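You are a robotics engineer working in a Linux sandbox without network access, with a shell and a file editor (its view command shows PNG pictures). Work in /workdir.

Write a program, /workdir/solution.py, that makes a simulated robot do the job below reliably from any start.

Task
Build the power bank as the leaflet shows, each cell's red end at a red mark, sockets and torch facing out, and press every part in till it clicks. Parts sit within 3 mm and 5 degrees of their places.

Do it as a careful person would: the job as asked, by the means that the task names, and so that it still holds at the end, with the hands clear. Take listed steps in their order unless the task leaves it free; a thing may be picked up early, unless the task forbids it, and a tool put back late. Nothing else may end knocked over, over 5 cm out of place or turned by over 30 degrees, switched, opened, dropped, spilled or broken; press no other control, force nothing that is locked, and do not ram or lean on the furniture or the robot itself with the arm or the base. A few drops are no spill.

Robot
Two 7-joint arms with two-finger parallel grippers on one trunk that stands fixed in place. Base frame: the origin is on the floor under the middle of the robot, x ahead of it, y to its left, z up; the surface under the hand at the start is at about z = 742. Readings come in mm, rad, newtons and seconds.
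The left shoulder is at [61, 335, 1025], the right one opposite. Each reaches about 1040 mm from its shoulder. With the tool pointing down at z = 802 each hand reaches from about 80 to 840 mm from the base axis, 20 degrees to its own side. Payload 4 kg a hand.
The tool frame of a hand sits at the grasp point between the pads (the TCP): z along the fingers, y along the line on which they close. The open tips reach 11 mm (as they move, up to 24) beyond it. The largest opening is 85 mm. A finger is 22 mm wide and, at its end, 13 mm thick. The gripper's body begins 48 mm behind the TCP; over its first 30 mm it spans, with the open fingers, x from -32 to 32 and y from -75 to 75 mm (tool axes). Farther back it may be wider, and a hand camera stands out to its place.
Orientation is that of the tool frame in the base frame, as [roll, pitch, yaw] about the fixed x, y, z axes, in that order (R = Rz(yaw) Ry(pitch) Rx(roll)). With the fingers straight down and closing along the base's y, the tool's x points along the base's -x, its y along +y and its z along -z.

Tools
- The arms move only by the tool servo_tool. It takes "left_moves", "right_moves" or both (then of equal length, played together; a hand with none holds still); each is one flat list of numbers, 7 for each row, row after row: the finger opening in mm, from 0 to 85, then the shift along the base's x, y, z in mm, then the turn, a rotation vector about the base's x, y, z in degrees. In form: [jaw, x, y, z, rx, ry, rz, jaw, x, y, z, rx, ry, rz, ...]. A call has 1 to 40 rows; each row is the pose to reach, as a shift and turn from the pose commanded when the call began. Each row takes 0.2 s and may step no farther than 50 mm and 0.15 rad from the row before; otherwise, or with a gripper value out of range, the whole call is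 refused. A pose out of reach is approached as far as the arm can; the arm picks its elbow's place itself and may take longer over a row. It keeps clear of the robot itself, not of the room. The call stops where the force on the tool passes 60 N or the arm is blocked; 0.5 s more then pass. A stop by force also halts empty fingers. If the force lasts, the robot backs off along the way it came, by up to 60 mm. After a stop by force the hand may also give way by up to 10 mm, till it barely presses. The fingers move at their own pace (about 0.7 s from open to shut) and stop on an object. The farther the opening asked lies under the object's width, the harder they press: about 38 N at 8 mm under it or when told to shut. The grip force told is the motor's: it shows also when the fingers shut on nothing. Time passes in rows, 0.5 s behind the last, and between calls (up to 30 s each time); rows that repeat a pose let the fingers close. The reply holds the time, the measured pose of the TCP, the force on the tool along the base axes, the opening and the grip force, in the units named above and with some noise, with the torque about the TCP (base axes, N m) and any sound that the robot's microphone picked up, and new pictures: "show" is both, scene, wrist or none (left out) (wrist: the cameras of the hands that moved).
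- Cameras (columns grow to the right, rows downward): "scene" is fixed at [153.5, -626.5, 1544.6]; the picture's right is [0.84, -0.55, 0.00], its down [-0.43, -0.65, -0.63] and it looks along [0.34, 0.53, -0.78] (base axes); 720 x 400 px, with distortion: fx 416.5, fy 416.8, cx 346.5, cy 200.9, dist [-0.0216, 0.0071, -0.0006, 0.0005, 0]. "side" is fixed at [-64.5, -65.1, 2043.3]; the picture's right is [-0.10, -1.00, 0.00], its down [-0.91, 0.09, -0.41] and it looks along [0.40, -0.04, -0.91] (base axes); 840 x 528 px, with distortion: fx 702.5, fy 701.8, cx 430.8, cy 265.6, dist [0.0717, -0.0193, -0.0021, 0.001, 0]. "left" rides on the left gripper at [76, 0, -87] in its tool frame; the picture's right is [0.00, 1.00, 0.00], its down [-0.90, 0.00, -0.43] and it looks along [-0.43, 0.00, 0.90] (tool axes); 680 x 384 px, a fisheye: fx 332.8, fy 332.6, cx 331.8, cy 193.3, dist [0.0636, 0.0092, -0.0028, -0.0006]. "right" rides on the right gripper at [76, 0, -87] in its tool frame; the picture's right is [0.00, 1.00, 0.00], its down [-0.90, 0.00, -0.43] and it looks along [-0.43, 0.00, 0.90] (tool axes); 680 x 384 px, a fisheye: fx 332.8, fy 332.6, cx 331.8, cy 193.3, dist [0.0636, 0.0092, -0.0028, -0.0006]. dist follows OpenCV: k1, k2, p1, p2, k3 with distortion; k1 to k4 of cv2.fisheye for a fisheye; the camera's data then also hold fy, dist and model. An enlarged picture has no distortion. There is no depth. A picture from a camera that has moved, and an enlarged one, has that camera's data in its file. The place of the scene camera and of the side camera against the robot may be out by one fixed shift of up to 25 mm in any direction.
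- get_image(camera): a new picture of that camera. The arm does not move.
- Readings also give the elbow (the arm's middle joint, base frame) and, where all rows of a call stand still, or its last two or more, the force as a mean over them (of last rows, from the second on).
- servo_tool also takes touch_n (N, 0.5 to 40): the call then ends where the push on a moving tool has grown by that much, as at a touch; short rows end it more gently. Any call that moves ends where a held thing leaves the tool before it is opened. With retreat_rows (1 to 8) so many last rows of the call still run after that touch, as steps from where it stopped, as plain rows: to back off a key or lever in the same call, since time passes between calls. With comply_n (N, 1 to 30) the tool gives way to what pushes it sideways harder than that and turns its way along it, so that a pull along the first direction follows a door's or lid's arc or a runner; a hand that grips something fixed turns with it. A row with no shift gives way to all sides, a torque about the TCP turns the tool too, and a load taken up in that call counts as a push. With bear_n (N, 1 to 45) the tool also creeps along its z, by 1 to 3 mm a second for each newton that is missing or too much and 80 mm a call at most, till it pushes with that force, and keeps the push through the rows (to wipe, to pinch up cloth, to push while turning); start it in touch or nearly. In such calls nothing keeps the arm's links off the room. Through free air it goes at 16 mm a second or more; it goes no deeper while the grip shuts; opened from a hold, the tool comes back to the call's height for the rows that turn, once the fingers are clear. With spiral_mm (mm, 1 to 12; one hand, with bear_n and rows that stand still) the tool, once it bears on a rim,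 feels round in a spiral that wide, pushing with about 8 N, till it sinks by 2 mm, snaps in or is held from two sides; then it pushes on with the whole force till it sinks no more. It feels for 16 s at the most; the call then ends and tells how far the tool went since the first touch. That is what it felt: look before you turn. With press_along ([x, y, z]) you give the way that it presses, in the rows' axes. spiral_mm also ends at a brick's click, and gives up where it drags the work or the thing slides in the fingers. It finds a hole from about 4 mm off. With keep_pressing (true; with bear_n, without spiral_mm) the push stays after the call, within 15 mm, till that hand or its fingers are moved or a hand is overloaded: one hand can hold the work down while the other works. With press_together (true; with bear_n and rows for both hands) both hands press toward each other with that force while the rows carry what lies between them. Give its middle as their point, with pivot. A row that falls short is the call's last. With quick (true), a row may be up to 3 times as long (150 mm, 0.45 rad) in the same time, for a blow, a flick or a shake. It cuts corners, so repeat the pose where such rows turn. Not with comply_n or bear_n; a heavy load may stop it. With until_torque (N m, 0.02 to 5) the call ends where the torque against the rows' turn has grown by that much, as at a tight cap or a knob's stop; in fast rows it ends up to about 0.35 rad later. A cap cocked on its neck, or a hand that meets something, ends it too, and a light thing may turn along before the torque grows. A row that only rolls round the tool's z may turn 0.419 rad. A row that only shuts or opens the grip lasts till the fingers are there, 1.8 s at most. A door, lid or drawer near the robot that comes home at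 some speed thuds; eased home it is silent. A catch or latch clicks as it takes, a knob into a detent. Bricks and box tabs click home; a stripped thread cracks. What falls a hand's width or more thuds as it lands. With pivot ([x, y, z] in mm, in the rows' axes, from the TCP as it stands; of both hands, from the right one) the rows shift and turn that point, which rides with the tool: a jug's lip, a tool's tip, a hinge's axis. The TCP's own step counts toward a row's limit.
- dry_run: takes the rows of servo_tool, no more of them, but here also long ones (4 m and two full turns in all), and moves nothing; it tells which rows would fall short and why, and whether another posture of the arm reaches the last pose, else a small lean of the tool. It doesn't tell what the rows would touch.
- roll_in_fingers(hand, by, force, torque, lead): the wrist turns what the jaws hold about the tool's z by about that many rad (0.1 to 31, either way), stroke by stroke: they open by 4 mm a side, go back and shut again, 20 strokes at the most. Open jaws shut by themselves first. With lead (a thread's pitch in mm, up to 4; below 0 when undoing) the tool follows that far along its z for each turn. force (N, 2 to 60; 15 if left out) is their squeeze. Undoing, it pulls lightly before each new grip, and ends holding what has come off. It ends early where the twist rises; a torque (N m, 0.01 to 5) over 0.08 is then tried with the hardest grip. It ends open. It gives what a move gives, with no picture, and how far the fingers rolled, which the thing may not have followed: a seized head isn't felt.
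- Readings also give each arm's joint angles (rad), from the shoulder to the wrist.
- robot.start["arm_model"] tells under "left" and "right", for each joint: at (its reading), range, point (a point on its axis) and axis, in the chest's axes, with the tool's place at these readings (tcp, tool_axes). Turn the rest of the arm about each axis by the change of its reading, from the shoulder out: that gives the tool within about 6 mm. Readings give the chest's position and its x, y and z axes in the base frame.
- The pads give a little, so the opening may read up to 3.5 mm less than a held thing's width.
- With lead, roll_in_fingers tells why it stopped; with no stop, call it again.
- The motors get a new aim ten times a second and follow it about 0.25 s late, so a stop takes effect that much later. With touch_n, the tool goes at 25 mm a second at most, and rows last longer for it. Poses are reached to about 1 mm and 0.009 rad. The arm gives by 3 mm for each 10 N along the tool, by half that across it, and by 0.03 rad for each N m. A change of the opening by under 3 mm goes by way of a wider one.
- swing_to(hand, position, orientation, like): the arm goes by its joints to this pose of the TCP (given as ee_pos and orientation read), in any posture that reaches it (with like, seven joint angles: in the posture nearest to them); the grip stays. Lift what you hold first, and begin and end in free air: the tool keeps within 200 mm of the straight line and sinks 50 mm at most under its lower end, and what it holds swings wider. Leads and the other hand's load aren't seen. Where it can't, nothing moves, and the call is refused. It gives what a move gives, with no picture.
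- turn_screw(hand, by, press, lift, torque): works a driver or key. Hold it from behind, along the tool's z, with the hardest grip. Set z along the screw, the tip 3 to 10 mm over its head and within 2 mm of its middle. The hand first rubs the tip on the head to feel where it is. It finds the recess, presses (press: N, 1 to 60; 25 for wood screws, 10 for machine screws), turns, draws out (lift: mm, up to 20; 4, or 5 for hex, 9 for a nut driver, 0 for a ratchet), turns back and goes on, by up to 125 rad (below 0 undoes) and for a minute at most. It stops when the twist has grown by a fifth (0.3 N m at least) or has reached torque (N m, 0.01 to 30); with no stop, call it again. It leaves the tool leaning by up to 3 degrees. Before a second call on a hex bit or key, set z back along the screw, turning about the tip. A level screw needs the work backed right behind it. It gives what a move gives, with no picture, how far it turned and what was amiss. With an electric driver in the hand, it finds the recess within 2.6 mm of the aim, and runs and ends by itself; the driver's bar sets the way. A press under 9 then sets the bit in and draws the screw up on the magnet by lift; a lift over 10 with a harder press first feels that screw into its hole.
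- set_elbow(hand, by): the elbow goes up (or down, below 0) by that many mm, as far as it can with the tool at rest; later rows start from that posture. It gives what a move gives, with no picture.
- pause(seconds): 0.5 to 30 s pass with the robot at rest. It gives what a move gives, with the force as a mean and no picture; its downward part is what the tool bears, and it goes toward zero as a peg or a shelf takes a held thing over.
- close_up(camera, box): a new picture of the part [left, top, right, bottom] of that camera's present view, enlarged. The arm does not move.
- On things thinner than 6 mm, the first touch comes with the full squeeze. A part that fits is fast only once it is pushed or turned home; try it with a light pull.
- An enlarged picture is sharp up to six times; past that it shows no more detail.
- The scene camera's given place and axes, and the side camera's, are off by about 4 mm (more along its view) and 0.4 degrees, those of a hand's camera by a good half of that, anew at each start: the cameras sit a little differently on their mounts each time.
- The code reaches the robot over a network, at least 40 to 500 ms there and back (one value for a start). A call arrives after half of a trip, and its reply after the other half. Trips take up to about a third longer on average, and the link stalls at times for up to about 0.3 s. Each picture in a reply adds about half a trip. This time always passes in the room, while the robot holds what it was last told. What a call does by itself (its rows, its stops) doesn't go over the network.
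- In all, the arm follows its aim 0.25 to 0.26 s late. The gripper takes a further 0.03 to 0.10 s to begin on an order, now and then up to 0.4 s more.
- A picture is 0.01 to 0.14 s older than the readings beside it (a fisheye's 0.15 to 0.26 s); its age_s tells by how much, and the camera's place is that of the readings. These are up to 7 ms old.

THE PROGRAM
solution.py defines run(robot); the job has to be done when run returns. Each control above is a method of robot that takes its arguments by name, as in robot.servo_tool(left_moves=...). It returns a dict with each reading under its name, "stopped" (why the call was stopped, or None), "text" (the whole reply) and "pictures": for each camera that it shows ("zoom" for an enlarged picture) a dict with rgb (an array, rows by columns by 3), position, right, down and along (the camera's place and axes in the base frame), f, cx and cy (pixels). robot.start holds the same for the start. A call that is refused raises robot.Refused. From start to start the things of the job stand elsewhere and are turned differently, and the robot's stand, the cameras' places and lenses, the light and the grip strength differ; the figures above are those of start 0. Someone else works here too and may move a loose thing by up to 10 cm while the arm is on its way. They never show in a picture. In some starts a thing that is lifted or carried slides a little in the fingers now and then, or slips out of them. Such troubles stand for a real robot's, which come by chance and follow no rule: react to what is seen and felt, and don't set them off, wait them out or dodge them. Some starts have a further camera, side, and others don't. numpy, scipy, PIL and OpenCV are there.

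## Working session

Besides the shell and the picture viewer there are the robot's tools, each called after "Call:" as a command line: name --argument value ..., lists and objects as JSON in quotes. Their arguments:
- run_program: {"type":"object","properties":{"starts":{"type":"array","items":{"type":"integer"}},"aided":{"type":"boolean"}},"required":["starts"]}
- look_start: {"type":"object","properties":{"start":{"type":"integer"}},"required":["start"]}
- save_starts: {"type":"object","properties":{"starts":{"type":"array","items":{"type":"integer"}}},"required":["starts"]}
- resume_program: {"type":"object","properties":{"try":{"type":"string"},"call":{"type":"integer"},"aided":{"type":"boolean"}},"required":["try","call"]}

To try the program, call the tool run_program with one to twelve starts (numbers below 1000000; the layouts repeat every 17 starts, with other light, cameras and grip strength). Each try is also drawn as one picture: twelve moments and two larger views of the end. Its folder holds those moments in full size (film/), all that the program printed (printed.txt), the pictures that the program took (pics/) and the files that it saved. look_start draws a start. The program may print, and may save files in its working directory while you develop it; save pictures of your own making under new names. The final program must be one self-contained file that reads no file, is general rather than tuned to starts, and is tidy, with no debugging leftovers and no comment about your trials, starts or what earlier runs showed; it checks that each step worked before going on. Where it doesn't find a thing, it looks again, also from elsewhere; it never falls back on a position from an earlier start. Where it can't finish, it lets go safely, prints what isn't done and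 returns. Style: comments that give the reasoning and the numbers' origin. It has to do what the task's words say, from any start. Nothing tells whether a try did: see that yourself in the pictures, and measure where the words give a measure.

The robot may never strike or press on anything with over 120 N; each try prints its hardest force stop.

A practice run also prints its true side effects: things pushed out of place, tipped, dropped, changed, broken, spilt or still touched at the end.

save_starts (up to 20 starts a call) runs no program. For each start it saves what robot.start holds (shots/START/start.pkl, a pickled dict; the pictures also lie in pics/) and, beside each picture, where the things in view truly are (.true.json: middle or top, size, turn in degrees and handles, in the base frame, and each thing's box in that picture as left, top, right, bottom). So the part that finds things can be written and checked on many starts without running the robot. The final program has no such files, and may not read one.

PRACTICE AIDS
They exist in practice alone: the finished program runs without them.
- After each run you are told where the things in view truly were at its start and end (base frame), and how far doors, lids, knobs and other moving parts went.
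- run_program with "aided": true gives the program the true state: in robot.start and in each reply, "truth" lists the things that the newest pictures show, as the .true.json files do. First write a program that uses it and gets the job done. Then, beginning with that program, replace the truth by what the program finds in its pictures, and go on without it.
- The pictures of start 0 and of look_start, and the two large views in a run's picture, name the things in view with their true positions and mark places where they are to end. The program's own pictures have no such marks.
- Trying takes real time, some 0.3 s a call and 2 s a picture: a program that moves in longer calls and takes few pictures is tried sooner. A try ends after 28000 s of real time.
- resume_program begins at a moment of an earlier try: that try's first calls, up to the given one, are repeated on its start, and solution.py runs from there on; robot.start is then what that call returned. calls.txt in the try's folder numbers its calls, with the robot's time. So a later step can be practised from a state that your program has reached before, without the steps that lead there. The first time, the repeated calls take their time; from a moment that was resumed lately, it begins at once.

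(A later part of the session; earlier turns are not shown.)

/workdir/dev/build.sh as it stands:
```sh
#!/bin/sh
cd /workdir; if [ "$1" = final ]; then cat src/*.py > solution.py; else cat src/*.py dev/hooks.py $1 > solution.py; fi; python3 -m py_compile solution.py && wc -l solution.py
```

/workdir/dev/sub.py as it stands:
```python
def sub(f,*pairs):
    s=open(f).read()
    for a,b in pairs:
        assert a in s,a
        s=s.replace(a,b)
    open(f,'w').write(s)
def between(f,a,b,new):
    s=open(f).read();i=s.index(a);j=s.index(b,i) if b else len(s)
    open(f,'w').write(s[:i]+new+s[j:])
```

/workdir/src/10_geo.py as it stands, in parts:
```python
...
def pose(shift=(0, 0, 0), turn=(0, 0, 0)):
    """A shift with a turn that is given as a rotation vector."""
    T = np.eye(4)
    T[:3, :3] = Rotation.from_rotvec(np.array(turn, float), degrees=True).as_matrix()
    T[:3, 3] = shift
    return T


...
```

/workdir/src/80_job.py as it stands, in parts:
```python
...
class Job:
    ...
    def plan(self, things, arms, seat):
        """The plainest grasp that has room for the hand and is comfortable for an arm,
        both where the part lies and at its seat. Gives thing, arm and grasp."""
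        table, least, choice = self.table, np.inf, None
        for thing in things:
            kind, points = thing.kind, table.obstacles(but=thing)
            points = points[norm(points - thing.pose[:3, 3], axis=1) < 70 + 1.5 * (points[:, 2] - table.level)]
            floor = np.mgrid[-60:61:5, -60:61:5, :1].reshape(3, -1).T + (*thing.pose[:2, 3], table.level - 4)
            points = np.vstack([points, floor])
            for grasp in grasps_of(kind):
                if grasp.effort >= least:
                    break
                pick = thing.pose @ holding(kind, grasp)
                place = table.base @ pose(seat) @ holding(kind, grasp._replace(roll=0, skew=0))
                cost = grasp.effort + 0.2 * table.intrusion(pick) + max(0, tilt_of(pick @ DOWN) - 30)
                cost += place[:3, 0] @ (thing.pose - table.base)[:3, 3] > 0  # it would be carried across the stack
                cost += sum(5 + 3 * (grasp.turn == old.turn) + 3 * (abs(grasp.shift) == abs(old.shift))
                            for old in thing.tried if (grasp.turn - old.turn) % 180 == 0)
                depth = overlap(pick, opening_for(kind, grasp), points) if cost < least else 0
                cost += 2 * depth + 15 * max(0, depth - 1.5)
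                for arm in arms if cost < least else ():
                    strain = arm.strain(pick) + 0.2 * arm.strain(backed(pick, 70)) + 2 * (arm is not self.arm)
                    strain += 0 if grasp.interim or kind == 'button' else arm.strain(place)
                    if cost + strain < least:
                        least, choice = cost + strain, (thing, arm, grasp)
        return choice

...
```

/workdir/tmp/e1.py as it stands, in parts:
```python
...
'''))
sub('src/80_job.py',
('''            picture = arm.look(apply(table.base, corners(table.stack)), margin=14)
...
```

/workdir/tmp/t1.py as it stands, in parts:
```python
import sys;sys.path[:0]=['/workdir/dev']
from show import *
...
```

```bash
cd /workdir && cat > tmp/e.py <<'E'
import sys;sys.path[:0]=['/workdir/dev']
from sub import *
sub('src/80_job.py',
("""            floor = np.mgrid[-60:61:5, -60:61:5, :1].reshape(3, -1).T + (*thing.pose[:2, 3], table.level - 4)
""","""            # The table needs none of the 2 mm that the hand keeps from other things.
            floor = np.mgrid[-60:61:5, -60:61:5, :1].reshape(3, -1).T + (*thing.pose[:2, 3], table.level - 2)
"""))
E
python3 tmp/e.py; for f in runs/02[1278]_*/trace.txt; do awk -v f=$f '/=====/{k=$4" "$5} /^\[[0-9]+ [0-9]+\] (pick|carry|place|set_aside|secure)$/{st=$3} /slipped|has moved in/{print substr(f,6,12), k, st, $1}' $f; done; cat dev/drops.py
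```

```text
022_start179 cell (35.5, carry [220
022_start182 cell (-35.5, carry [139
022_start182 cell (-35.5, carry [198
022_start182 grey deck place [338
022_start182 cell (-35.5, carry [434
022_start182 cell (-35.5, carry [461
022_start183 cell (35.5, carry [438
022_start187 cell (-35.5, carry [385
022_start188 top shell carry [660
027_start197 cell (35.5, carry [223
027_start201 cell (-35.5, carry [159
027_start201 cell (-35.5, carry [363
027_start201 cell (-35.5, carry [400
027_start201 cell (35.5, carry [548
027_start203 display (18, carry [703
028_start197 cell (35.5, carry [272
028_start208 cell (-35.5, carry [325
028_start208 cell (-35.5, pick [401
028_start208 cell (-35.5, carry [436
028_start208 top shell carry [801
028_start215 cell (35.5, carry [243


# forced drops, to practise the recovery
import zlib as _z
_D = dict(armed=False, n=0)
def _arm_drop(s, seat, chance):
    _D['armed'] = _D['on'] and _D['rng'].random() < chance * (2 if s.arm.load[0] not in ('cell',) + DECKS else 1)
_wrap(Job, 'carry', lambda s, seat: _arm_drop(s, seat, .14))
_wrap(Job, 'place', lambda s, seat: _arm_drop(s, seat, .08))
_call = Arm.call
def _dcall(s, control, **k):
    if 'rng' not in _D:
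        seed = _z.crc32(s.robot.start['pictures']['scene']['rgb'].tobytes()) % 9973; _D['rng'] = np.random.default_rng(seed); _D['on'] = _D['rng'].random() < DROP_SHARE; _log('drops', _D['on'])
    key = f'{s.side}_moves'
    if control == 'servo_tool' and _D['armed'] and s.load and len(k[key]) > 7 * 8:
        _D['armed'] = False; rows = np.reshape(k[key], (-1, 7)); i = _D['rng'].integers(3, len(rows) - 2)
        rows = np.vstack([rows, rows[-1:], rows[-1:], rows[-1:], rows[-1:]])[:min(i + 7, 40)]; rows[i:i + 2, 0] = min(s.width + 14, 85)
        _log('DROP', s.load[0], 'row', i, 'at', (s.aim[:3, 3] + rows[min(i + 1, len(rows) - 1), 1:4]).round()); k[key] = rows.ravel().tolist()
        _call(s, control, **k); _call(s, control, **{key: [0.] * 14}); s.reply['stopped'] = 'dropped'; return
    _call(s, control, **k)
Arm.call = _dcall
DROP_SHARE = 0.5
```

```bash
cd /workdir && awk 'length>120' src/*.py; dev/build.sh
```

```text
1726 solution.py
```

Call:
run_program --starts '[217,218,219,220,221,222,223,224,225,226,227,231]'

```text
start 217: the program ran to its end; ended at 1340 s after 715 calls; force stops 0; side effects: none; picture: runs/029_start217/film.png
truly, at the start (base frame, mm): blue bottom shell middle [324.0, -35.0, 751.0], turned 10.0 degrees; green cell middle [347.0, 275.0, 755.0], turned -85.0 degrees; green cell middle [397.0, 279.0, 755.0], turned 95.0 degrees; green cell middle [458.0, 284.0, 758.0], turned 26.0 degrees; green cell middle [606.0, 149.0, 751.0], turned -104.0 degrees; grey cell deck middle [445.0, -17.0, 756.0], turned -89.0 degrees; green cell middle [291.0, 186.0, 751.0], turned 90.0 degrees; green cell middle [384.0, 156.0, 755.0], turned 95.0 degrees; green cell middle [501.0, 215.0, 758.0], turned -16.0 degrees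; green cell middle [513.0, 98.0, 751.0], turned 155.0 degrees; white board deck middle [595.0, 12.0, 751.0], turned -91.0 degrees; green charger board middle [482.0, -245.0, 747.0], turned 178.0 degrees; black socket block middle [371.0, -319.0, 747.0], turned -137.0 degrees; yellow torch middle [317.0, -138.0, 748.0], turned 55.0 degrees; charge display middle [383.0, -372.0, 746.0], turned 136.0 degrees; blue top shell middle [541.0, -163.0, 752.0], turned -172.0 degrees
truly, at the end (base frame, mm): blue bottom shell middle [326.0, -45.0, 751.0], turned 9.0 degrees; green cell middle [359.0, -29.0, 754.0], turned 8.0 degrees; green cell middle [289.0, -40.0, 776.0], turned 9.0 degrees; green cell middle [292.0, -62.0, 776.0], turned 9.0 degrees; green cell middle [359.0, -29.0, 776.0], turned 8.0 degrees; grey cell deck middle [326.0, -45.0, 768.0], turned 9.0 degrees; green cell middle [362.0, -51.0, 754.0], turned 9.0 degrees; green cell middle [289.0, -40.0, 754.0], turned 8.0 degrees; green cell middle [362.0, -51.0, 776.0], turned 9.0 degrees; green cell middle [292.0, -62.0, 754.0], turned 9.0 degrees; white board deck middle [326.0, -45.0, 786.0], turned 9.0 degrees; green charger board middle [326.0, -45.0, 794.0], turned 9.0 degrees; black socket block middle [267.0, -55.0, 794.0], turned 9.0 degrees; yellow torch middle [385.0, -36.0, 795.0], turned 9.0 degrees; charge display middle [343.0, -42.0, 799.0], turned 9.0 degrees; blue top shell middle [326.0, -45.0, 799.0], turned 9.0 degrees
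The power bank is built.

start 218: the program ran to its end; ended at 1419 s after 797 calls; force stops 0; side effects: none; picture: runs/029_start218/film.png
truly, at the start (base frame, mm): blue bottom shell middle [397.0, -96.0, 751.0], turned -95.0 degrees; green cell middle [334.0, 234.0, 753.0], turned 164.0 degrees; green cell middle [466.0, 323.0, 749.0], turned 6.0 degrees; green cell middle [480.0, 210.0, 755.0], turned 90.0 degrees; green cell middle [552.0, 265.0, 754.0], turned -136.0 degrees; grey cell deck middle [664.0, 135.0, 756.0], turned -104.0 degrees; green cell middle [346.0, 134.0, 754.0], turned 57.0 degrees; green cell middle [430.0, 120.0, 755.0], turned -90.0 degrees; green cell middle [480.0, 120.0, 755.0], turned -90.0 degrees; green cell middle [597.0, 59.0, 751.0], turned 52.0 degrees; white board deck middle [635.0, -67.0, 751.0], turned -88.0 degrees; green charger board middle [597.0, -392.0, 747.0], turned 156.0 degrees; black socket block middle [439.0, 11.0, 747.0], turned -64.0 degrees; yellow torch middle [558.0, -122.0, 748.0], turned 170.0 degrees; charge display middle [553.0, -322.0, 747.0], turned 20.0 degrees; blue top shell middle [417.0, -268.0, 752.0], turned 177.0 degrees
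truly, at the end (base frame, mm): blue bottom shell middle [391.0, -94.0, 751.0], turned -92.0 degrees; green cell middle [401.0, -129.0, 776.0], turned -92.0 degrees; green cell middle [404.0, -58.0, 776.0], turned -92.0 degrees; green cell middle [381.0, -58.0, 776.0], turned -93.0 degrees; green cell middle [379.0, -129.0, 776.0], turned -92.0 degrees; grey cell deck middle [391.0, -94.0, 768.0], turned -92.0 degrees; green cell middle [381.0, -58.0, 754.0], turned -92.0 degrees; green cell middle [379.0, -129.0, 754.0], turned -92.0 degrees; green cell middle [404.0, -58.0, 754.0], turned -92.0 degrees; green cell middle [401.0, -129.0, 754.0], turned -92.0 degrees; white board deck middle [391.0, -93.0, 786.0], turned -92.0 degrees; green charger board middle [391.0, -93.0, 794.0], turned -93.0 degrees; black socket block middle [393.0, -35.0, 794.0], turned -92.0 degrees; yellow torch middle [389.0, -153.0, 795.0], turned -93.0 degrees; charge display middle [390.0, -111.0, 799.0], turned -92.0 degrees; blue top shell middle [391.0, -93.0, 799.0], turned -92.0 degrees
Again, as the part slipped out of the fingers
Again, as the top shell is not where it was
The power bank is built.

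start 219: the program ran to its end; ended at 1509 s after 748 calls; force stops 0; side effects: none; picture: runs/029_start219/film.png
truly, at the start (base frame, mm): blue bottom shell middle [440.0, 8.0, 751.0], turned 91.0 degrees; green cell middle [304.0, 270.0, 756.0], turned -142.0 degrees; green cell middle [377.0, 277.0, 755.0], turned 95.0 degrees; green cell middle [426.0, 281.0, 755.0], turned 95.0 degrees; green cell middle [476.0, 286.0, 755.0], turned -85.0 degrees; grey cell deck middle [566.0, -36.0, 756.0], turned 0.0 degrees; green cell middle [296.0, 44.0, 751.0], turned -14.0 degrees; green cell middle [385.0, 187.0, 755.0], turned -85.0 degrees; green cell middle [434.0, 192.0, 755.0], turned -85.0 degrees; green cell middle [499.0, 139.0, 754.0], turned -79.0 degrees; white board deck middle [572.0, 109.0, 751.0], turned -101.0 degrees; green charger board middle [308.0, -130.0, 747.0], turned -120.0 degrees; black socket block middle [367.0, -40.0, 747.0], turned 102.0 degrees; yellow torch middle [475.0, -179.0, 748.0], turned 171.0 degrees; charge display middle [312.0, -226.0, 747.0], turned 158.0 degrees; blue top shell middle [439.0, -328.0, 752.0], turned -150.0 degrees
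truly, at the end (base frame, mm): blue bottom shell middle [451.0, 10.0, 751.0], turned 91.0 degrees; green cell middle [439.0, 45.0, 776.0], turned 92.0 degrees; green cell middle [440.0, -26.0, 776.0], turned 90.0 degrees; green cell middle [463.0, -25.0, 776.0], turned 91.0 degrees; green cell middle [461.0, 46.0, 776.0], turned 91.0 degrees; grey cell deck middle [451.0, 10.0, 768.0], turned 91.0 degrees; green cell middle [463.0, -25.0, 754.0], turned 91.0 degrees; green cell middle [461.0, 46.0, 754.0], turned 91.0 degrees; green cell middle [439.0, 45.0, 754.0], turned 92.0 degrees; green cell middle [440.0, -26.0, 754.0], turned 90.0 degrees; white board deck middle [451.0, 10.0, 786.0], turned 91.0 degrees; green charger board middle [451.0, 10.0, 794.0], turned 91.0 degrees; black socket block middle [452.0, -49.0, 794.0], turned 91.0 degrees; yellow torch middle [450.0, 70.0, 795.0], turned 91.0 degrees; charge display middle [450.0, 28.0, 799.0], turned 91.0 degrees; blue top shell middle [451.0, 10.0, 799.0], turned 91.0 degrees
Again, as the grey deck is not where it was
The power bank is built.

start 220: the program ran to its end; ended at 1507 s after 767 calls; force stops 0; side effects: none; picture: runs/029_start220/film.png
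truly, at the start (base frame, mm): blue bottom shell middle [482.0, -27.0, 751.0], turned 5.0 degrees; green cell middle [332.0, 207.0, 751.0], turned -102.0 degrees; green cell middle [430.0, 210.0, 755.0], turned 90.0 degrees; green cell middle [480.0, 210.0, 755.0], turned 90.0 degrees; green cell middle [572.0, 167.0, 754.0], turned 152.0 degrees; grey cell deck middle [625.0, -311.0, 756.0], turned 91.0 degrees; green cell middle [399.0, 83.0, 755.0], turned 179.0 degrees; green cell middle [468.0, 32.0, 751.0], turned -5.0 degrees; green cell middle [480.0, 120.0, 755.0], turned -90.0 degrees; green cell middle [564.0, 116.0, 755.0], turned -172.0 degrees; white board deck middle [613.0, -29.0, 751.0], turned -101.0 degrees; green charger board middle [354.0, -5.0, 747.0], turned 66.0 degrees; black socket block middle [386.0, -439.0, 745.0], turned -2.0 degrees; yellow torch middle [428.0, -316.0, 748.0], turned 110.0 degrees; charge display middle [456.0, -112.0, 747.0], turned 102.0 degrees; blue top shell middle [531.0, -319.0, 752.0], turned -99.0 degrees
truly, at the end (base frame, mm): blue bottom shell middle [482.0, -37.0, 751.0], turned 5.0 degrees; green cell middle [516.0, -23.0, 754.0], turned 5.0 degrees; green cell middle [446.0, -29.0, 776.0], turned 5.0 degrees; green cell middle [447.0, -51.0, 776.0], turned 4.0 degrees; green cell middle [518.0, -45.0, 776.0], turned 5.0 degrees; grey cell deck middle [482.0, -37.0, 768.0], turned 5.0 degrees; green cell middle [447.0, -51.0, 754.0], turned 5.0 degrees; green cell middle [518.0, -45.0, 754.0], turned 5.0 degrees; green cell middle [446.0, -29.0, 754.0], turned 4.0 degrees; green cell middle [516.0, -23.0, 776.0], turned 5.0 degrees; white board deck middle [482.0, -37.0, 786.0], turned 5.0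 degrees; green charger board middle [482.0, -37.0, 794.0], turned 5.0 degrees; black socket block middle [423.0, -42.0, 794.0], turned 4.0 degrees; yellow torch middle [542.0, -32.0, 795.0], turned 5.0 degrees; charge display middle [500.0, -35.0, 799.0], turned 5.0 degrees; blue top shell middle [482.0, -37.0, 799.0], turned 5.0 degrees
The power bank is built.

start 221: the program ran to its end; ended at 1341 s after 737 calls; force stops 0; side effects: none; picture: runs/029_start221/film.png
truly, at the start (base frame, mm): blue bottom shell middle [385.0, -175.0, 751.0], turned -150.0 degrees; green cell middle [398.0, 325.0, 749.0], turned -3.0 degrees; green cell middle [467.0, 191.0, 755.0], turned 77.0 degrees; green cell middle [522.0, 180.0, 758.0], turned 148.0 degrees; green cell middle [629.0, 131.0, 751.0], turned -113.0 degrees; grey cell deck middle [510.0, -110.0, 756.0], turned -90.0 degrees; green cell middle [365.0, 139.0, 757.0], turned -28.0 degrees; green cell middle [424.0, 111.0, 755.0], turned -103.0 degrees; green cell middle [473.0, 100.0, 755.0], turned -103.0 degrees; green cell middle [521.0, 89.0, 755.0], turned 77.0 degrees; white board deck middle [596.0, -121.0, 751.0], turned -89.0 degrees; green charger board middle [392.0, -451.0, 747.0], turned -134.0 degrees; black socket block middle [482.0, -447.0, 747.0], turned 51.0 degrees; yellow torch middle [503.0, -214.0, 748.0], turned -10.0 degrees; charge display middle [338.0, -269.0, 747.0], turned -103.0 degrees; blue top shell middle [494.0, -336.0, 752.0], turned 158.0 degrees
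truly, at the end (base frame, mm): blue bottom shell middle [383.0, -172.0, 751.0], turned -149.0 degrees; green cell middle [407.0, -144.0, 776.0], turned -149.0 degrees; green cell middle [358.0, -200.0, 776.0], turned -149.0 degrees; green cell middle [346.0, -181.0, 776.0], turned -149.0 degrees; green cell middle [419.0, -163.0, 776.0], turned -150.0 degrees; grey cell deck middle [383.0, -172.0, 768.0], turned -149.0 degrees; green cell middle [419.0, -163.0, 754.0], turned -150.0 degrees; green cell middle [346.0, -181.0, 754.0], turned -149.0 degrees; green cell middle [407.0, -144.0, 754.0], turned -149.0 degrees; green cell middle [358.0, -200.0, 754.0], turned -148.0 degrees; white board deck middle [383.0, -172.0, 786.0], turned -149.0 degrees; green charger board middle [383.0, -172.0, 794.0], turned -149.0 degrees; black socket block middle [433.0, -141.0, 794.0], turned -149.0 degrees; yellow torch middle [331.0, -203.0, 795.0], turned -149.0 degrees; charge display middle [367.0, -181.0, 799.0], turned -149.0 degrees; blue top shell middle [383.0, -172.0, 799.0], turned -149.0 degrees
The power bank is built.

start 222: the program ran to its end; ended at 1349 s after 803 calls; force stops 0; side effects: none; picture: runs/029_start222/film.png
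truly, at the start (base frame, mm): blue bottom shell middle [339.0, -65.0, 751.0], turned -90.0 degrees; green cell middle [301.0, 210.0, 755.0], turned 1.0 degrees; green cell middle [327.0, 355.0, 749.0], turned 20.0 degrees; green cell middle [463.0, 221.0, 758.0], turned -129.0 degrees; green cell middle [566.0, 197.0, 751.0], turned -43.0 degrees; grey cell deck middle [452.0, -62.0, 756.0], turned -88.0 degrees; green cell middle [309.0, 50.0, 751.0], turned -11.0 degrees; green cell middle [380.0, 120.0, 755.0], turned -90.0 degrees; green cell middle [437.0, 92.0, 757.0], turned 69.0 degrees; green cell middle [579.0, 109.0, 751.0], turned 5.0 degrees; white board deck middle [558.0, 3.0, 751.0], turned 88.0 degrees; green charger board middle [414.0, -253.0, 747.0], turned 138.0 degrees; black socket block middle [564.0, -348.0, 747.0], turned 161.0 degrees; yellow torch middle [533.0, -133.0, 748.0], turned -99.0 degrees; charge display middle [320.0, -192.0, 747.0], turned -83.0 degrees; blue top shell middle [455.0, -400.0, 752.0], turned -130.0 degrees
truly, at the end (base frame, mm): blue bottom shell middle [332.0, -66.0, 751.0], turned -88.0 degrees; green cell middle [344.0, -102.0, 776.0], turned -88.0 degrees; green cell middle [342.0, -31.0, 776.0], turned -88.0 degrees; green cell middle [320.0, -31.0, 776.0], turned -89.0 degrees; green cell middle [322.0, -102.0, 754.0], turned -88.0 degrees; grey cell deck middle [332.0, -66.0, 768.0], turned -88.0 degrees; green cell middle [344.0, -102.0, 754.0], turned -88.0 degrees; green cell middle [342.0, -31.0, 754.0], turned -89.0 degrees; green cell middle [320.0, -31.0, 754.0], turned -89.0 degrees; green cell middle [322.0, -102.0, 776.0], turned -88.0 degrees; white board deck middle [332.0, -66.0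, 786.0], turned -88.0 degrees; green charger board middle [332.0, -66.0, 794.0], turned -89.0 degrees; black socket block middle [331.0, -7.0, 794.0], turned -88.0 degrees; yellow torch middle [334.0, -126.0, 796.0], turned -87.0 degrees; charge display middle [333.0, -84.0, 799.0], turned -88.0 degrees; blue top shell middle [332.0, -66.0, 799.0], turned -89.0 degrees
The torch sits right, but a click is missing.
The power bank is built.

start 223: the program ran to its end; ended at 1359 s after 744 calls; force stops 0; side effects: none; picture: runs/029_start223/film.png
truly, at the start (base frame, mm): blue bottom shell middle [347.0, -56.0, 751.0], turned 88.0 degrees; green cell middle [373.0, 185.0, 755.0], turned -89.0 degrees; green cell middle [423.0, 186.0, 755.0], turned 91.0 degrees; green cell middle [350.0, 319.0, 749.0], turned 129.0 degrees; green cell middle [529.0, 245.0, 754.0], turned 47.0 degrees; grey cell deck middle [466.0, -86.0, 756.0], turned 90.0 degrees; green cell middle [375.0, 95.0, 755.0], turned -89.0 degrees; green cell middle [425.0, 96.0, 755.0], turned -89.0 degrees; green cell middle [514.0, 11.0, 751.0], turned 22.0 degrees; green cell middle [640.0, 169.0, 751.0], turned -24.0 degrees; white board deck middle [603.0, 28.0, 751.0], turned -91.0 degrees; green charger board middle [600.0, -198.0, 747.0], turned 47.0 degrees; black socket block middle [404.0, -75.0, 747.0], turned 15.0 degrees; yellow torch middle [467.0, -200.0, 748.0], turned 99.0 degrees; charge display middle [364.0, -299.0, 747.0], turned -122.0 degrees; blue top shell middle [514.0, -299.0, 752.0], turned 14.0 degrees
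truly, at the end (base frame, mm): blue bottom shell middle [357.0, -58.0, 751.0], turned 88.0 degrees; green cell middle [347.0, -22.0, 754.0], turned 89.0 degrees; green cell middle [367.0, -94.0, 776.0], turned 88.0 degrees; green cell middle [369.0, -23.0, 776.0], turned 89.0 degrees; green cell middle [345.0, -93.0, 776.0], turned 88.0 degrees; grey cell deck middle [357.0, -58.0, 768.0], turned 88.0 degrees; green cell middle [345.0, -93.0, 754.0], turned 87.0 degrees; green cell middle [367.0, -94.0, 754.0], turned 88.0 degrees; green cell middle [369.0, -23.0, 754.0], turned 88.0 degrees; green cell middle [347.0, -22.0, 776.0], turned 89.0 degrees; white board deck middle [357.0, -58.0, 786.0], turned 88.0 degrees; green charger board middle [357.0, -58.0, 794.0], turned 88.0 degrees; black socket block middle [356.0, -117.0, 794.0], turned 88.0 degrees; yellow torch middle [359.0, 2.0, 795.0], turned 88.0 degrees; charge display middle [358.0, -40.0, 799.0], turned 88.0 degrees; blue top shell middle [357.0, -58.0, 799.0], turned 89.0 degrees
The power bank is built.

start 224: the program ran to its end; ended at 1434 s after 753 calls; force stops 0; side effects: none; picture: runs/029_start224/film.png
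truly, at the start (base frame, mm): blue bottom shell middle [350.0, 22.0, 751.0], turned -98.0 degrees; green cell middle [330.0, 296.0, 755.0], turned -98.0 degrees; green cell middle [380.0, 290.0, 755.0], turned 82.0 degrees; green cell middle [444.0, 276.0, 758.0], turned 127.0 degrees; green cell middle [567.0, 181.0, 751.0], turned 32.0 degrees; grey cell deck middle [457.0, -2.0, 756.0], turned -111.0 degrees; green cell middle [319.0, 207.0, 755.0], turned -98.0 degrees; green cell middle [387.0, 180.0, 755.0], turned 57.0 degrees; green cell middle [444.0, 113.0, 751.0], turned -4.0 degrees; green cell middle [467.0, 187.0, 755.0], turned 82.0 degrees; white board deck middle [568.0, 28.0, 751.0], turned -91.0 degrees; green charger board middle [339.0, -304.0, 747.0], turned 9.0 degrees; black socket block middle [275.0, 89.0, 747.0], turned 126.0 degrees; yellow torch middle [409.0, -112.0, 748.0], turned 26.0 degrees; charge display middle [417.0, -248.0, 747.0], turned -151.0 degrees; blue top shell middle [641.0, -241.0, 751.0], turned 39.0 degrees
truly, at the end (base frame, mm): blue bottom shell middle [340.0, 21.0, 751.0], turned -98.0 degrees; green cell middle [346.0, -15.0, 776.0], turned -99.0 degrees; green cell middle [324.0, -12.0, 776.0], turned -98.0 degrees; green cell middle [356.0, 55.0, 776.0], turned -97.0 degrees; green cell middle [346.0, -15.0, 754.0], turned -97.0 degrees; grey cell deck middle [340.0, 21.0, 768.0], turned -98.0 degrees; green cell middle [356.0, 55.0, 754.0], turned -98.0 degrees; green cell middle [324.0, -12.0, 754.0], turned -97.0 degrees; green cell middle [334.0, 58.0, 754.0], turned -98.0 degrees; green cell middle [334.0, 58.0, 776.0], turned -98.0 degrees; white board deck middle [340.0, 21.0, 786.0], turned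 -98.0 degrees; green charger board middle [340.0, 21.0, 794.0], turned -98.0 degrees; black socket block middle [348.0, 80.0, 794.0], turned -98.0 degrees; yellow torch middle [332.0, -38.0, 795.0], turned -97.0 degrees; charge display middle [338.0, 3.0, 799.0], turned -98.0 degrees; blue top shell middle [340.0, 21.0, 799.0], turned -98.0 degrees
The power bank is built.

start 225: the program ran to its end; ended at 1610 s after 804 calls; force stops 0; side effects: none; picture: runs/029_start225/film.png
truly, at the start (base frame, mm): blue bottom shell middle [251.0, -150.0, 751.0], turned -81.0 degrees; green cell middle [241.0, 236.0, 753.0], turned 134.0 degrees; green cell middle [371.0, 404.0, 749.0], turned 138.0 degrees; green cell middle [394.0, 275.0, 755.0], turned 84.0 degrees; green cell middle [465.0, 312.0, 755.0], turned 163.0 degrees; grey cell deck middle [421.0, -7.0, 756.0], turned -92.0 degrees; green cell middle [259.0, 152.0, 755.0], turned -117.0 degrees; green cell middle [335.0, 191.0, 755.0], turned -96.0 degrees; green cell middle [384.0, 185.0, 755.0], turned -96.0 degrees; green cell middle [417.0, 128.0, 754.0], turned -91.0 degrees; white board deck middle [527.0, 11.0, 751.0], turned -87.0 degrees; green charger board middle [328.0, -319.0, 747.0], turned 103.0 degrees; black socket block middle [467.0, -388.0, 745.0], turned 113.0 degrees; yellow torch middle [325.0, -126.0, 748.0], turned 40.0 degrees; charge display middle [345.0, -18.0, 747.0], turned 59.0 degrees; blue top shell middle [437.0, -209.0, 752.0], turned 65.0 degrees
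truly, at the end (base frame, mm): blue bottom shell middle [249.0, -155.0, 751.0], turned -78.0 degrees; green cell middle [267.0, -188.0, 776.0], turned -78.0 degrees; green cell middle [253.0, -118.0, 776.0], turned -78.0 degrees; green cell middle [231.0, -123.0, 776.0], turned -78.0 degrees; green cell middle [245.0, -192.0, 776.0], turned -78.0 degrees; grey cell deck middle [249.0, -155.0, 768.0], turned -78.0 degrees; green cell middle [267.0, -188.0, 754.0], turned -79.0 degrees; green cell middle [231.0, -123.0, 754.0], turned -78.0 degrees; green cell middle [245.0, -192.0, 754.0], turned -79.0 degrees; green cell middle [253.0, -118.0, 754.0], turned -79.0 degrees; white board deck middle [249.0, -155.0, 786.0], turned -78.0 degrees; green charger board middle [249.0, -155.0, 794.0], turned -79.0 degrees; black socket block middle [237.0, -98.0, 794.0], turned -78.0 degrees; yellow torch middle [261.0, -214.0, 795.0], turned -79.0 degrees; charge display middle [252.0, -173.0, 799.0], turned -78.0 degrees; blue top shell middle [249.0, -155.0, 799.0], turned -78.0 degrees
Again, as the fingers met something beside the cell
Again, as the part slipped out of the fingers
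The power bank is built.

start 226: the program ran to its end; ended at 1459 s after 723 calls; force stops 0; side effects: none; picture: runs/029_start226/film.png
truly, at the start (base frame, mm): blue bottom shell middle [282.0, -20.0, 751.0], turned -99.0 degrees; green cell middle [255.0, 251.0, 756.0], turned 153.0 degrees; green cell middle [308.0, 363.0, 749.0], turned -10.0 degrees; green cell middle [358.0, 311.0, 755.0], turned -85.0 degrees; green cell middle [302.0, 409.0, 749.0], turned -145.0 degrees; grey cell deck middle [425.0, -62.0, 756.0], turned 84.0 degrees; green cell middle [280.0, 170.0, 755.0], turned -90.0 degrees; green cell middle [330.0, 170.0, 755.0], turned -90.0 degrees; green cell middle [380.0, 170.0, 755.0], turned -90.0 degrees; green cell middle [530.0, 98.0, 751.0], turned 178.0 degrees; white board deck middle [524.0, -10.0, 751.0], turned -98.0 degrees; green charger board middle [276.0, -187.0, 747.0], turned 15.0 degrees; black socket block middle [494.0, -391.0, 745.0], turned 52.0 degrees; yellow torch middle [412.0, -163.0, 748.0], turned -88.0 degrees; charge display middle [358.0, -334.0, 747.0], turned -20.0 degrees; blue top shell middle [484.0, -294.0, 752.0], turned -33.0 degrees
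truly, at the end (base frame, mm): blue bottom shell middle [272.0, -20.0, 751.0], turned -99.0 degrees; green cell middle [278.0, -57.0, 776.0], turned -98.0 degrees; green cell middle [267.0, 17.0, 776.0], turned -99.0 degrees; green cell middle [278.0, -57.0, 754.0], turned -98.0 degrees; green cell middle [289.0, 14.0, 776.0], turned -100.0 degrees; grey cell deck middle [272.0, -20.0, 768.0], turned -99.0 degrees; green cell middle [256.0, -53.0, 754.0], turned -99.0 degrees; green cell middle [267.0, 17.0, 754.0], turned -99.0 degrees; green cell middle [289.0, 13.0, 754.0], turned -99.0 degrees; green cell middle [256.0, -53.0, 776.0], turned -99.0 degrees; white board deck middle [272.0, -20.0, 786.0], turned -99.0 degrees; green charger board middle [272.0, -20.0, 794.0], turned -99.0 degrees; black socket block middle [281.0, 38.0, 794.0], turned -99.0 degrees; yellow torch middle [263.0, -79.0, 795.0], turned -99.0 degrees; charge display middle [269.0, -38.0, 799.0], turned -98.0 degrees; blue top shell middle [272.0, -20.0, 799.0], turned -99.0 degrees
Again, as the part slipped out of the fingers
The power bank is built.

start 227: the program ran to its end; ended at 1362 s after 778 calls; force stops 0; side effects: none; picture: runs/029_start227/film.png
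truly, at the start (base frame, mm): blue bottom shell middle [298.0, 46.0, 751.0], turned -95.0 degrees; green cell middle [324.0, 475.0, 749.0], turned -66.0 degrees; green cell middle [380.0, 392.0, 755.0], turned 90.0 degrees; green cell middle [436.0, 402.0, 755.0], turned 70.0 degrees; green cell middle [599.0, 399.0, 751.0], turned -142.0 degrees; grey cell deck middle [468.0, 128.0, 756.0], turned -80.0 degrees; green cell middle [282.0, 281.0, 753.0], turned -157.0 degrees; green cell middle [380.0, 270.0, 755.0], turned -90.0 degrees; green cell middle [432.0, 288.0, 757.0], turned 119.0 degrees; green cell middle [480.0, 270.0, 755.0], turned 90.0 degrees; white board deck middle [571.0, 194.0, 751.0], turned -96.0 degrees; green charger board middle [381.0, 156.0, 747.0], turned -102.0 degrees; black socket block middle [511.0, -50.0, 747.0], turned 13.0 degrees; yellow torch middle [384.0, 1.0, 748.0], turned -103.0 degrees; charge display middle [355.0, -76.0, 747.0], turned -166.0 degrees; blue top shell middle [431.0, -188.0, 752.0], turned 121.0 degrees
truly, at the end (base frame, mm): blue bottom shell middle [292.0, 44.0, 751.0], turned -95.0 degrees; green cell middle [306.0, 79.0, 776.0], turned -95.0 degrees; green cell middle [300.0, 8.0, 754.0], turned -95.0 degrees; green cell middle [284.0, 81.0, 776.0], turned -95.0 degrees; green cell middle [300.0, 8.0, 776.0], turned -96.0 degrees; grey cell deck middle [292.0, 44.0, 768.0], turned -95.0 degrees; green cell middle [278.0, 10.0, 776.0], turned -95.0 degrees; green cell middle [278.0, 10.0, 754.0], turned -96.0 degrees; green cell middle [284.0, 81.0, 754.0], turned -95.0 degrees; green cell middle [306.0, 79.0, 754.0], turned -94.0 degrees; white board deck middle [292.0, 44.0, 786.0], turned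 -95.0 degrees; green charger board middle [292.0, 44.0, 794.0], turned -95.0 degrees; black socket block middle [298.0, 103.0, 794.0], turned -96.0 degrees; yellow torch middle [286.0, -15.0, 795.0], turned -95.0 degrees; charge display middle [290.0, 27.0, 799.0], turned -95.0 degrees; blue top shell middle [292.0, 44.0, 799.0], turned -95.0 degrees
Again, as the button is not where it was
The power bank is built.

start 231: the program ran to its end; ended at 1517 s after 833 calls; force stops 0; side effects: none; picture: runs/029_start231/film.png
truly, at the start (base frame, mm): blue bottom shell middle [326.0, 0.0, 751.0], turned -94.0 degrees; green cell middle [229.0, 314.0, 751.0], turned 91.0 degrees; green cell middle [330.0, 260.0, 755.0], turned 90.0 degrees; green cell middle [402.0, 286.0, 755.0], turned 84.0 degrees; green cell middle [491.0, 230.0, 751.0], turned -39.0 degrees; grey cell deck middle [407.0, 3.0, 756.0], turned -89.0 degrees; green cell middle [241.0, 18.0, 751.0], turned -11.0 degrees; green cell middle [305.0, 96.0, 751.0], turned 155.0 degrees; green cell middle [380.0, 170.0, 755.0], turned -90.0 degrees; green cell middle [430.0, 170.0, 755.0], turned 90.0 degrees; white board deck middle [538.0, 49.0, 751.0], turned -91.0 degrees; green charger board middle [315.0, -257.0, 747.0], turned 138.0 degrees; black socket block middle [462.0, -392.0, 745.0], turned 125.0 degrees; yellow torch middle [299.0, -144.0, 748.0], turned 17.0 degrees; charge display middle [299.0, -342.0, 747.0], turned -137.0 degrees; blue top shell middle [512.0, -184.0, 752.0], turned -102.0 degrees
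truly, at the end (base frame, mm): blue bottom shell middle [317.0, -2.0, 751.0], turned -94.0 degrees; green cell middle [304.0, -36.0, 776.0], turned -94.0 degrees; green cell middle [326.0, -38.0, 754.0], turned -93.0 degrees; green cell middle [331.0, 33.0, 776.0], turned -93.0 degrees; green cell middle [308.0, 35.0, 776.0], turned -94.0 degrees; grey cell deck middle [317.0, -2.0, 768.0], turned -94.0 degrees; green cell middle [308.0, 35.0, 754.0], turned -94.0 degrees; green cell middle [326.0, -38.0, 776.0], turned -94.0 degrees; green cell middle [331.0, 33.0, 754.0], turned -94.0 degrees; green cell middle [304.0, -36.0, 754.0], turned -94.0 degrees; white board deck middle [317.0, -2.0, 786.0], turned -94.0 degrees; green charger board middle [317.0, -2.0, 794.0], turned -94.0 degrees; black socket block middle [321.0, 57.0, 794.0], turned -93.0 degrees; yellow torch middle [313.0, -61.0, 795.0], turned -93.0 degrees; charge display middle [316.0, -20.0, 799.0], turned -94.0 degrees; blue top shell middle [317.0, -2.0, 799.0], turned -93.0 degrees
Again, as the part slipped out of the fingers
Again, as the white deck is not where it was
Again, as the part slipped out of the fingers
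The power bank is built.
```

```bash
cd /workdir && awk '/===== torch/{f=1} /===== button/{f=0} f' runs/029_start222/trace.txt | cut -c1-170 | grep -v " plan \| to \[" | tail -n +10 | grep -v "fit display\|fit top\|settle 1" | head -70; grep -c snap runs/029_start222/trace.txt
```

```text
[633 1072]    grip 0 16.0 F [-0.3 -0.1  0.9]
[634 1074] carry
[638 1083]    fit stack m0.90 e0.97 [332.41 -68.14 740.6 ] y-88.7 t0.0 d [-0.21  0.44 -1.2 ] [ 0.    0.   -0.14] pic [638]
[640 1085]    fit torch m0.71 e0.72 [406.64 -66.26 776.91] y-88.8 t1.2 d [-0.29  1.28 -1.85] [-1.11 -0.03 -0.12] pic [640]
[640 1085]   seated [ 330.74 -128.51  819.33] y-178.5 t1.1 load [-2.51  0.29 29.58] y-89.9 t1.1
[640 1085] place
[644 1092]    fit stack m0.87 e0.91 [332.3  -68.42 740.99] y-88.5 t0.0 d [ 0.27 -0.11 -0.81] [0.03 0.   0.18] pic [644]
[646 1094]    fit torch m0.61 e0.62 [ 333.36 -127.89  811.14] y-88.9 t0.7 d [ 0.    0.26 -0.32] [ 0.8  -0.   -0.04] pic [646]
[646 1094]   seated [ 330.99 -128.79  819.69] y-178.3 t0.3 load [-2.76  0.29 29.91] y-89.8 t0.3
[647 1096]    feel 5 free tool-goal [-0.39  0.29 -0.39] z 828.3 F [ 0.8  0.2 -0.6]
[647 1096]    settle 0.7 n 0 [-0.39  0.29 -0.39] [ 0.01 -0.2   0.12]
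[648 1097]    feel 2 free tool-goal [-1.49 -0.91 -1.09] z 820.6 F [-1.   0.5 -0.5]
[660 1112]    settle 0.35 n 12 [-1.19  0.29 -0.69] [ 0.01 -0.2   0.12]
[660 1112] let_go
[661 1113]    grip 23 23.3 F [0.6 0.7 0. ]
[662 1114] secure
[662 1114] press_home
[665 1122]    feel 4 touch tool-goal [0.1  0.69 7.4 ] z 827.3 F [-0.6  0.1  0.8]
[666 1124]    feel 5 touch tool-goal [0.3  0.89 7.8 ] z 827.2 F [-0.3  0.   1. ]
[667 1126]    feel 6.5 touch tool-goal [0.6  0.69 8.45] z 827.1 F [0.5 0.7 2.5]
[668 1128]    feel 9 touch tool-goal [0.7  0.59 8.3 ] z 825.7 F [-0.4 -1.1  0.3]
[669 1129]   left -0.1999999999999318
[673 1133]    fit stack m0.84 e0.90 [332.15 -69.04 740.98] y-88.5 t0.0 d [ 0.62 -0.17 -0.82] [ 0.02 -0.   -0.01] pic [673]
[675 1135]    fit torch m0.84 e0.84 [ 333.69 -128.46  789.8 ] y-87.5 t0.0 d [-0.57 -0.02  0.  ] [-0.01 -0.01  1.03] pic [675]
[677 1136]    fit stack m0.87 e0.91 [332.14 -68.91 740.91] y-88.5 t0.0 d [-0.13 -0.01 -0.89] [ 0.02 -0.   -0.  ] pic [677]
[677 1136] ===== display (18, 0, 53) try 0 fast 13 13
[677 1136] pick
[682 1147]    feel 5 free tool-goal [ 1.02 -0.14  1.31] z 797.2 F [ 0.2  0.2 -0.3]
[689 1156]    feel 4 free tool-goal [-0.63 -1.38  0.31] z 768.0 F [ 0.3 -0.6  0.1]
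[690 1157]    grip 0 20.7 F [ 0.5 -0.1 -0.5]
[691 1159] carry
[695 1169]    fit stack m0.76 e0.83 [332.67 -68.39 741.03] y-88.6 t0.0 d [-0.5   0.55 -0.77] [-0.03 -0.   -0.08] pic [695]
[697 1171]   seated [332.73 -86.98 821.31] y91.6 t1.3 load [ 1.16  0.39 26.49] y-179.8 t1.3
[697 1171] place
[700 1176]    fit stack m0.74 e0.85 [332.74 -68.35 741.28] y-88.7 t0.0 d [-0.04  0.07 -0.52] [ 0.    0.   -0.11] pic [700]
[702 1178]   seated [332.75 -87.04 821.15] y91.5 t1.2 load [ 1.24  0.39 26.33] y-179.9 t1.2
[703 1180]    feel 5 free tool-goal [-0.55 -1.16  0.65] z 830.8 F [ 0.8  0.2 -0.3]
[705 1182]    settle 0.7 n 2 [ 0.35 -0.06 -0.05] [-0.14 -0.03 -0.13]
[706 1184]    feel 2 free tool-goal [0.35 0.54 1.55] z 824.7 F [ 0.7  0.6 -1.1]
[708 1186]    settle 0.35 n 2 [-0.05 -0.06  0.35] [-0.14 -0.03 -0.13]
[708 1186] let_go
[709 1187]    grip 28 27.9 F [0.1 0.  0.2]
[710 1189] secure
[710 1189] press_home
[715 1200]    HEARD snap
[715 1200]    feel 4 touch tool-goal [ 0.25 -0.05  5.  ] z 827.9 F [-0.2  0.2  0.6]
[716 1201]   left -1.0
[720 1205]    fit stack m0.75 e0.84 [332.34 -68.14 741.33] y-88.7 t0.0 d [-0.22 -0.39 -0.47] [0.   0.   0.02] pic [720]
[720 1205] ===== top shell (0, 0, 48) try 0 fast 14 14
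[720 1205] pick
[726 1217]    feel 5 free tool-goal [-0.64  1.9   1.46] z 796.7 F [-0.2  0.2  0.4]
[731 1224]    feel 4 free tool-goal [-0.1   0.78 -0.13] z 766.7 F [-0.5  0.3  0. ]
[732 1225]    grip 0 51.4 F [-0.5 -0.6 -0.8]
[733 1227] carry
[738 1242]    fit stack m0.76 e0.86 [332.27 -68.08 740.5 ] y-88.6 t0.0 d [-0.07 -0.07 -1.3 ] [-0.03  0.    0.09] pic [738]
[740 1244]   seated [331.63 -57.55 816.57] y91.3 t0.3 load [-10.66   0.39  26.72] y179.9 t0.3
[740 1244] place
[742 1251]    feel 5 free tool-goal [-1.63 -0.65 -1.07] z 824.5 F [-0.8  0.9 -0.4]
[746 1256]    settle 0.7 n 4 [-0.33 -0.35  0.33] [ 0.26 -0.06 -0.2 ]
[747 1257]    feel 3 free tool-goal [ 1.17  0.45 -0.27] z 821.3 F [ 0.2 -0.1 -0.1]
[754 1265]    settle 0.5 n 7 [ 0.27  0.15 -0.47] [ 0.26 -0.06 -0.2 ]
[755 1269]    HEARD snap
[755 1269]    feel 9 touch tool-goal [ 0.47 -0.35  6.43] z 814.5 F [0.4 0.3 0.5]
[755 1269] let_go
[756 1270]    grip 58 58.3 F [0.4 1.3 0.8]
[757 1271] secure
[761 1275]    fit stack m0.82 e0.83 [332.42 -68.08 740.69] y-88.8 t0.0 d [ 0.    0.16 -1.11] [ 0.    0.01 -0.23] pic [761]
15
```

```bash
cd /workdir && for k in "socket" "torch" "display"; do echo $k; for f in runs/02[12789]_*/trace.txt; do awk -v k="$k" '/=====/{f=($4==k)} /press_home/{p=1;n=0} f&&p&&/feel/{n=$4} f&&/  left/{printf "%s/%.1f ", n, $4; p=0}' $f; done; echo; done
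```

```text
socket
4/-1.0 7/-1.2 4/-1.2 4/-1.0 4/-1.1 4/-1.1 4/-1.1 11/-1.3 4/-0.8 4/-0.6 4/-0.9 4/-0.8 4/-1.3 4/-0.6 4/-0.9 5/-0.1 4/-1.2 5/-1.0 4/-0.8 4/-0.9 4/-1.1 4/-1.1 4/-1.1 4/-0.6 4/-1.0 4/-0.9 4/-0.9 4/-1.2 4/-1.4 4/-0.2 4/-0.8 4/-1.0 4/-1.3 4/-1.1 4/-1.3 4/-1.2 4/-1.2 4/-0.6 4/-1.1 4/-1.0 4/-1.4 4/-1.2 4/-1.3 4/-0.3 4/-1.0 4/-1.0 4/-0.5 4/-0.7 
torch
4/-0.9 4/-1.4 4/-1.4 7/-1.2 11/-1.4 16/-1.3 22/9.7 11/-1.2 16/-1.3 22/9.9 11/-1.2 16/-1.3 22/9.4 4/-0.8 7/-1.2 4/-1.1 7/-1.0 4/-1.1 4/-0.7 4/-0.4 4/-1.3 4/-1.3 4/-1.2 4/-0.6 6.5/-0.9 4/-0.6 4/-1.2 4/-1.0 4/-0.9 4/-0.8 4/-1.1 4/-0.8 5/-1.1 4/-1.2 4/-0.8 4/-0.9 4/-0.9 4/-1.1 4/-1.1 4/-0.5 4/-1.3 4/-0.5 4/-1.1 4/-1.2 4/-1.4 4/-1.1 4/-1.0 4/-0.5 4/-1.3 4/-1.0 4/-1.3 9/-0.2 4/-1.1 4/-0.8 4/-1.1 4/-0.9 4/-0.6 4/-0.8 
display
4/-0.7 4/-1.2 4/-1.1 4/-1.0 4/-1.0 4/-1.0 4/-1.0 4/-1.3 4/-0.7 4/-0.3 4/-1.2 4/-1.0 4/-1.0 4/-0.6 4/-0.9 4/-0.3 4/-1.2 4/-1.1 4/-0.8 4/-0.8 4/-1.0 4/-0.8 4/-1.0 4/-1.1 4/-0.6 4/-0.8 4/-0.7 4/-1.3 4/-1.0 4/-0.5 4/-1.0 4/-0.8 4/-1.0 4/-0.9 4/-1.3 4/-1.1 4/-1.0 4/-0.6 4/-1.1 4/-0.9 4/-1.2 4/-1.0 4/-1.2 4/-0.8 4/-0.9 4/-0.8 4/-0.5 4/-0.8 
```

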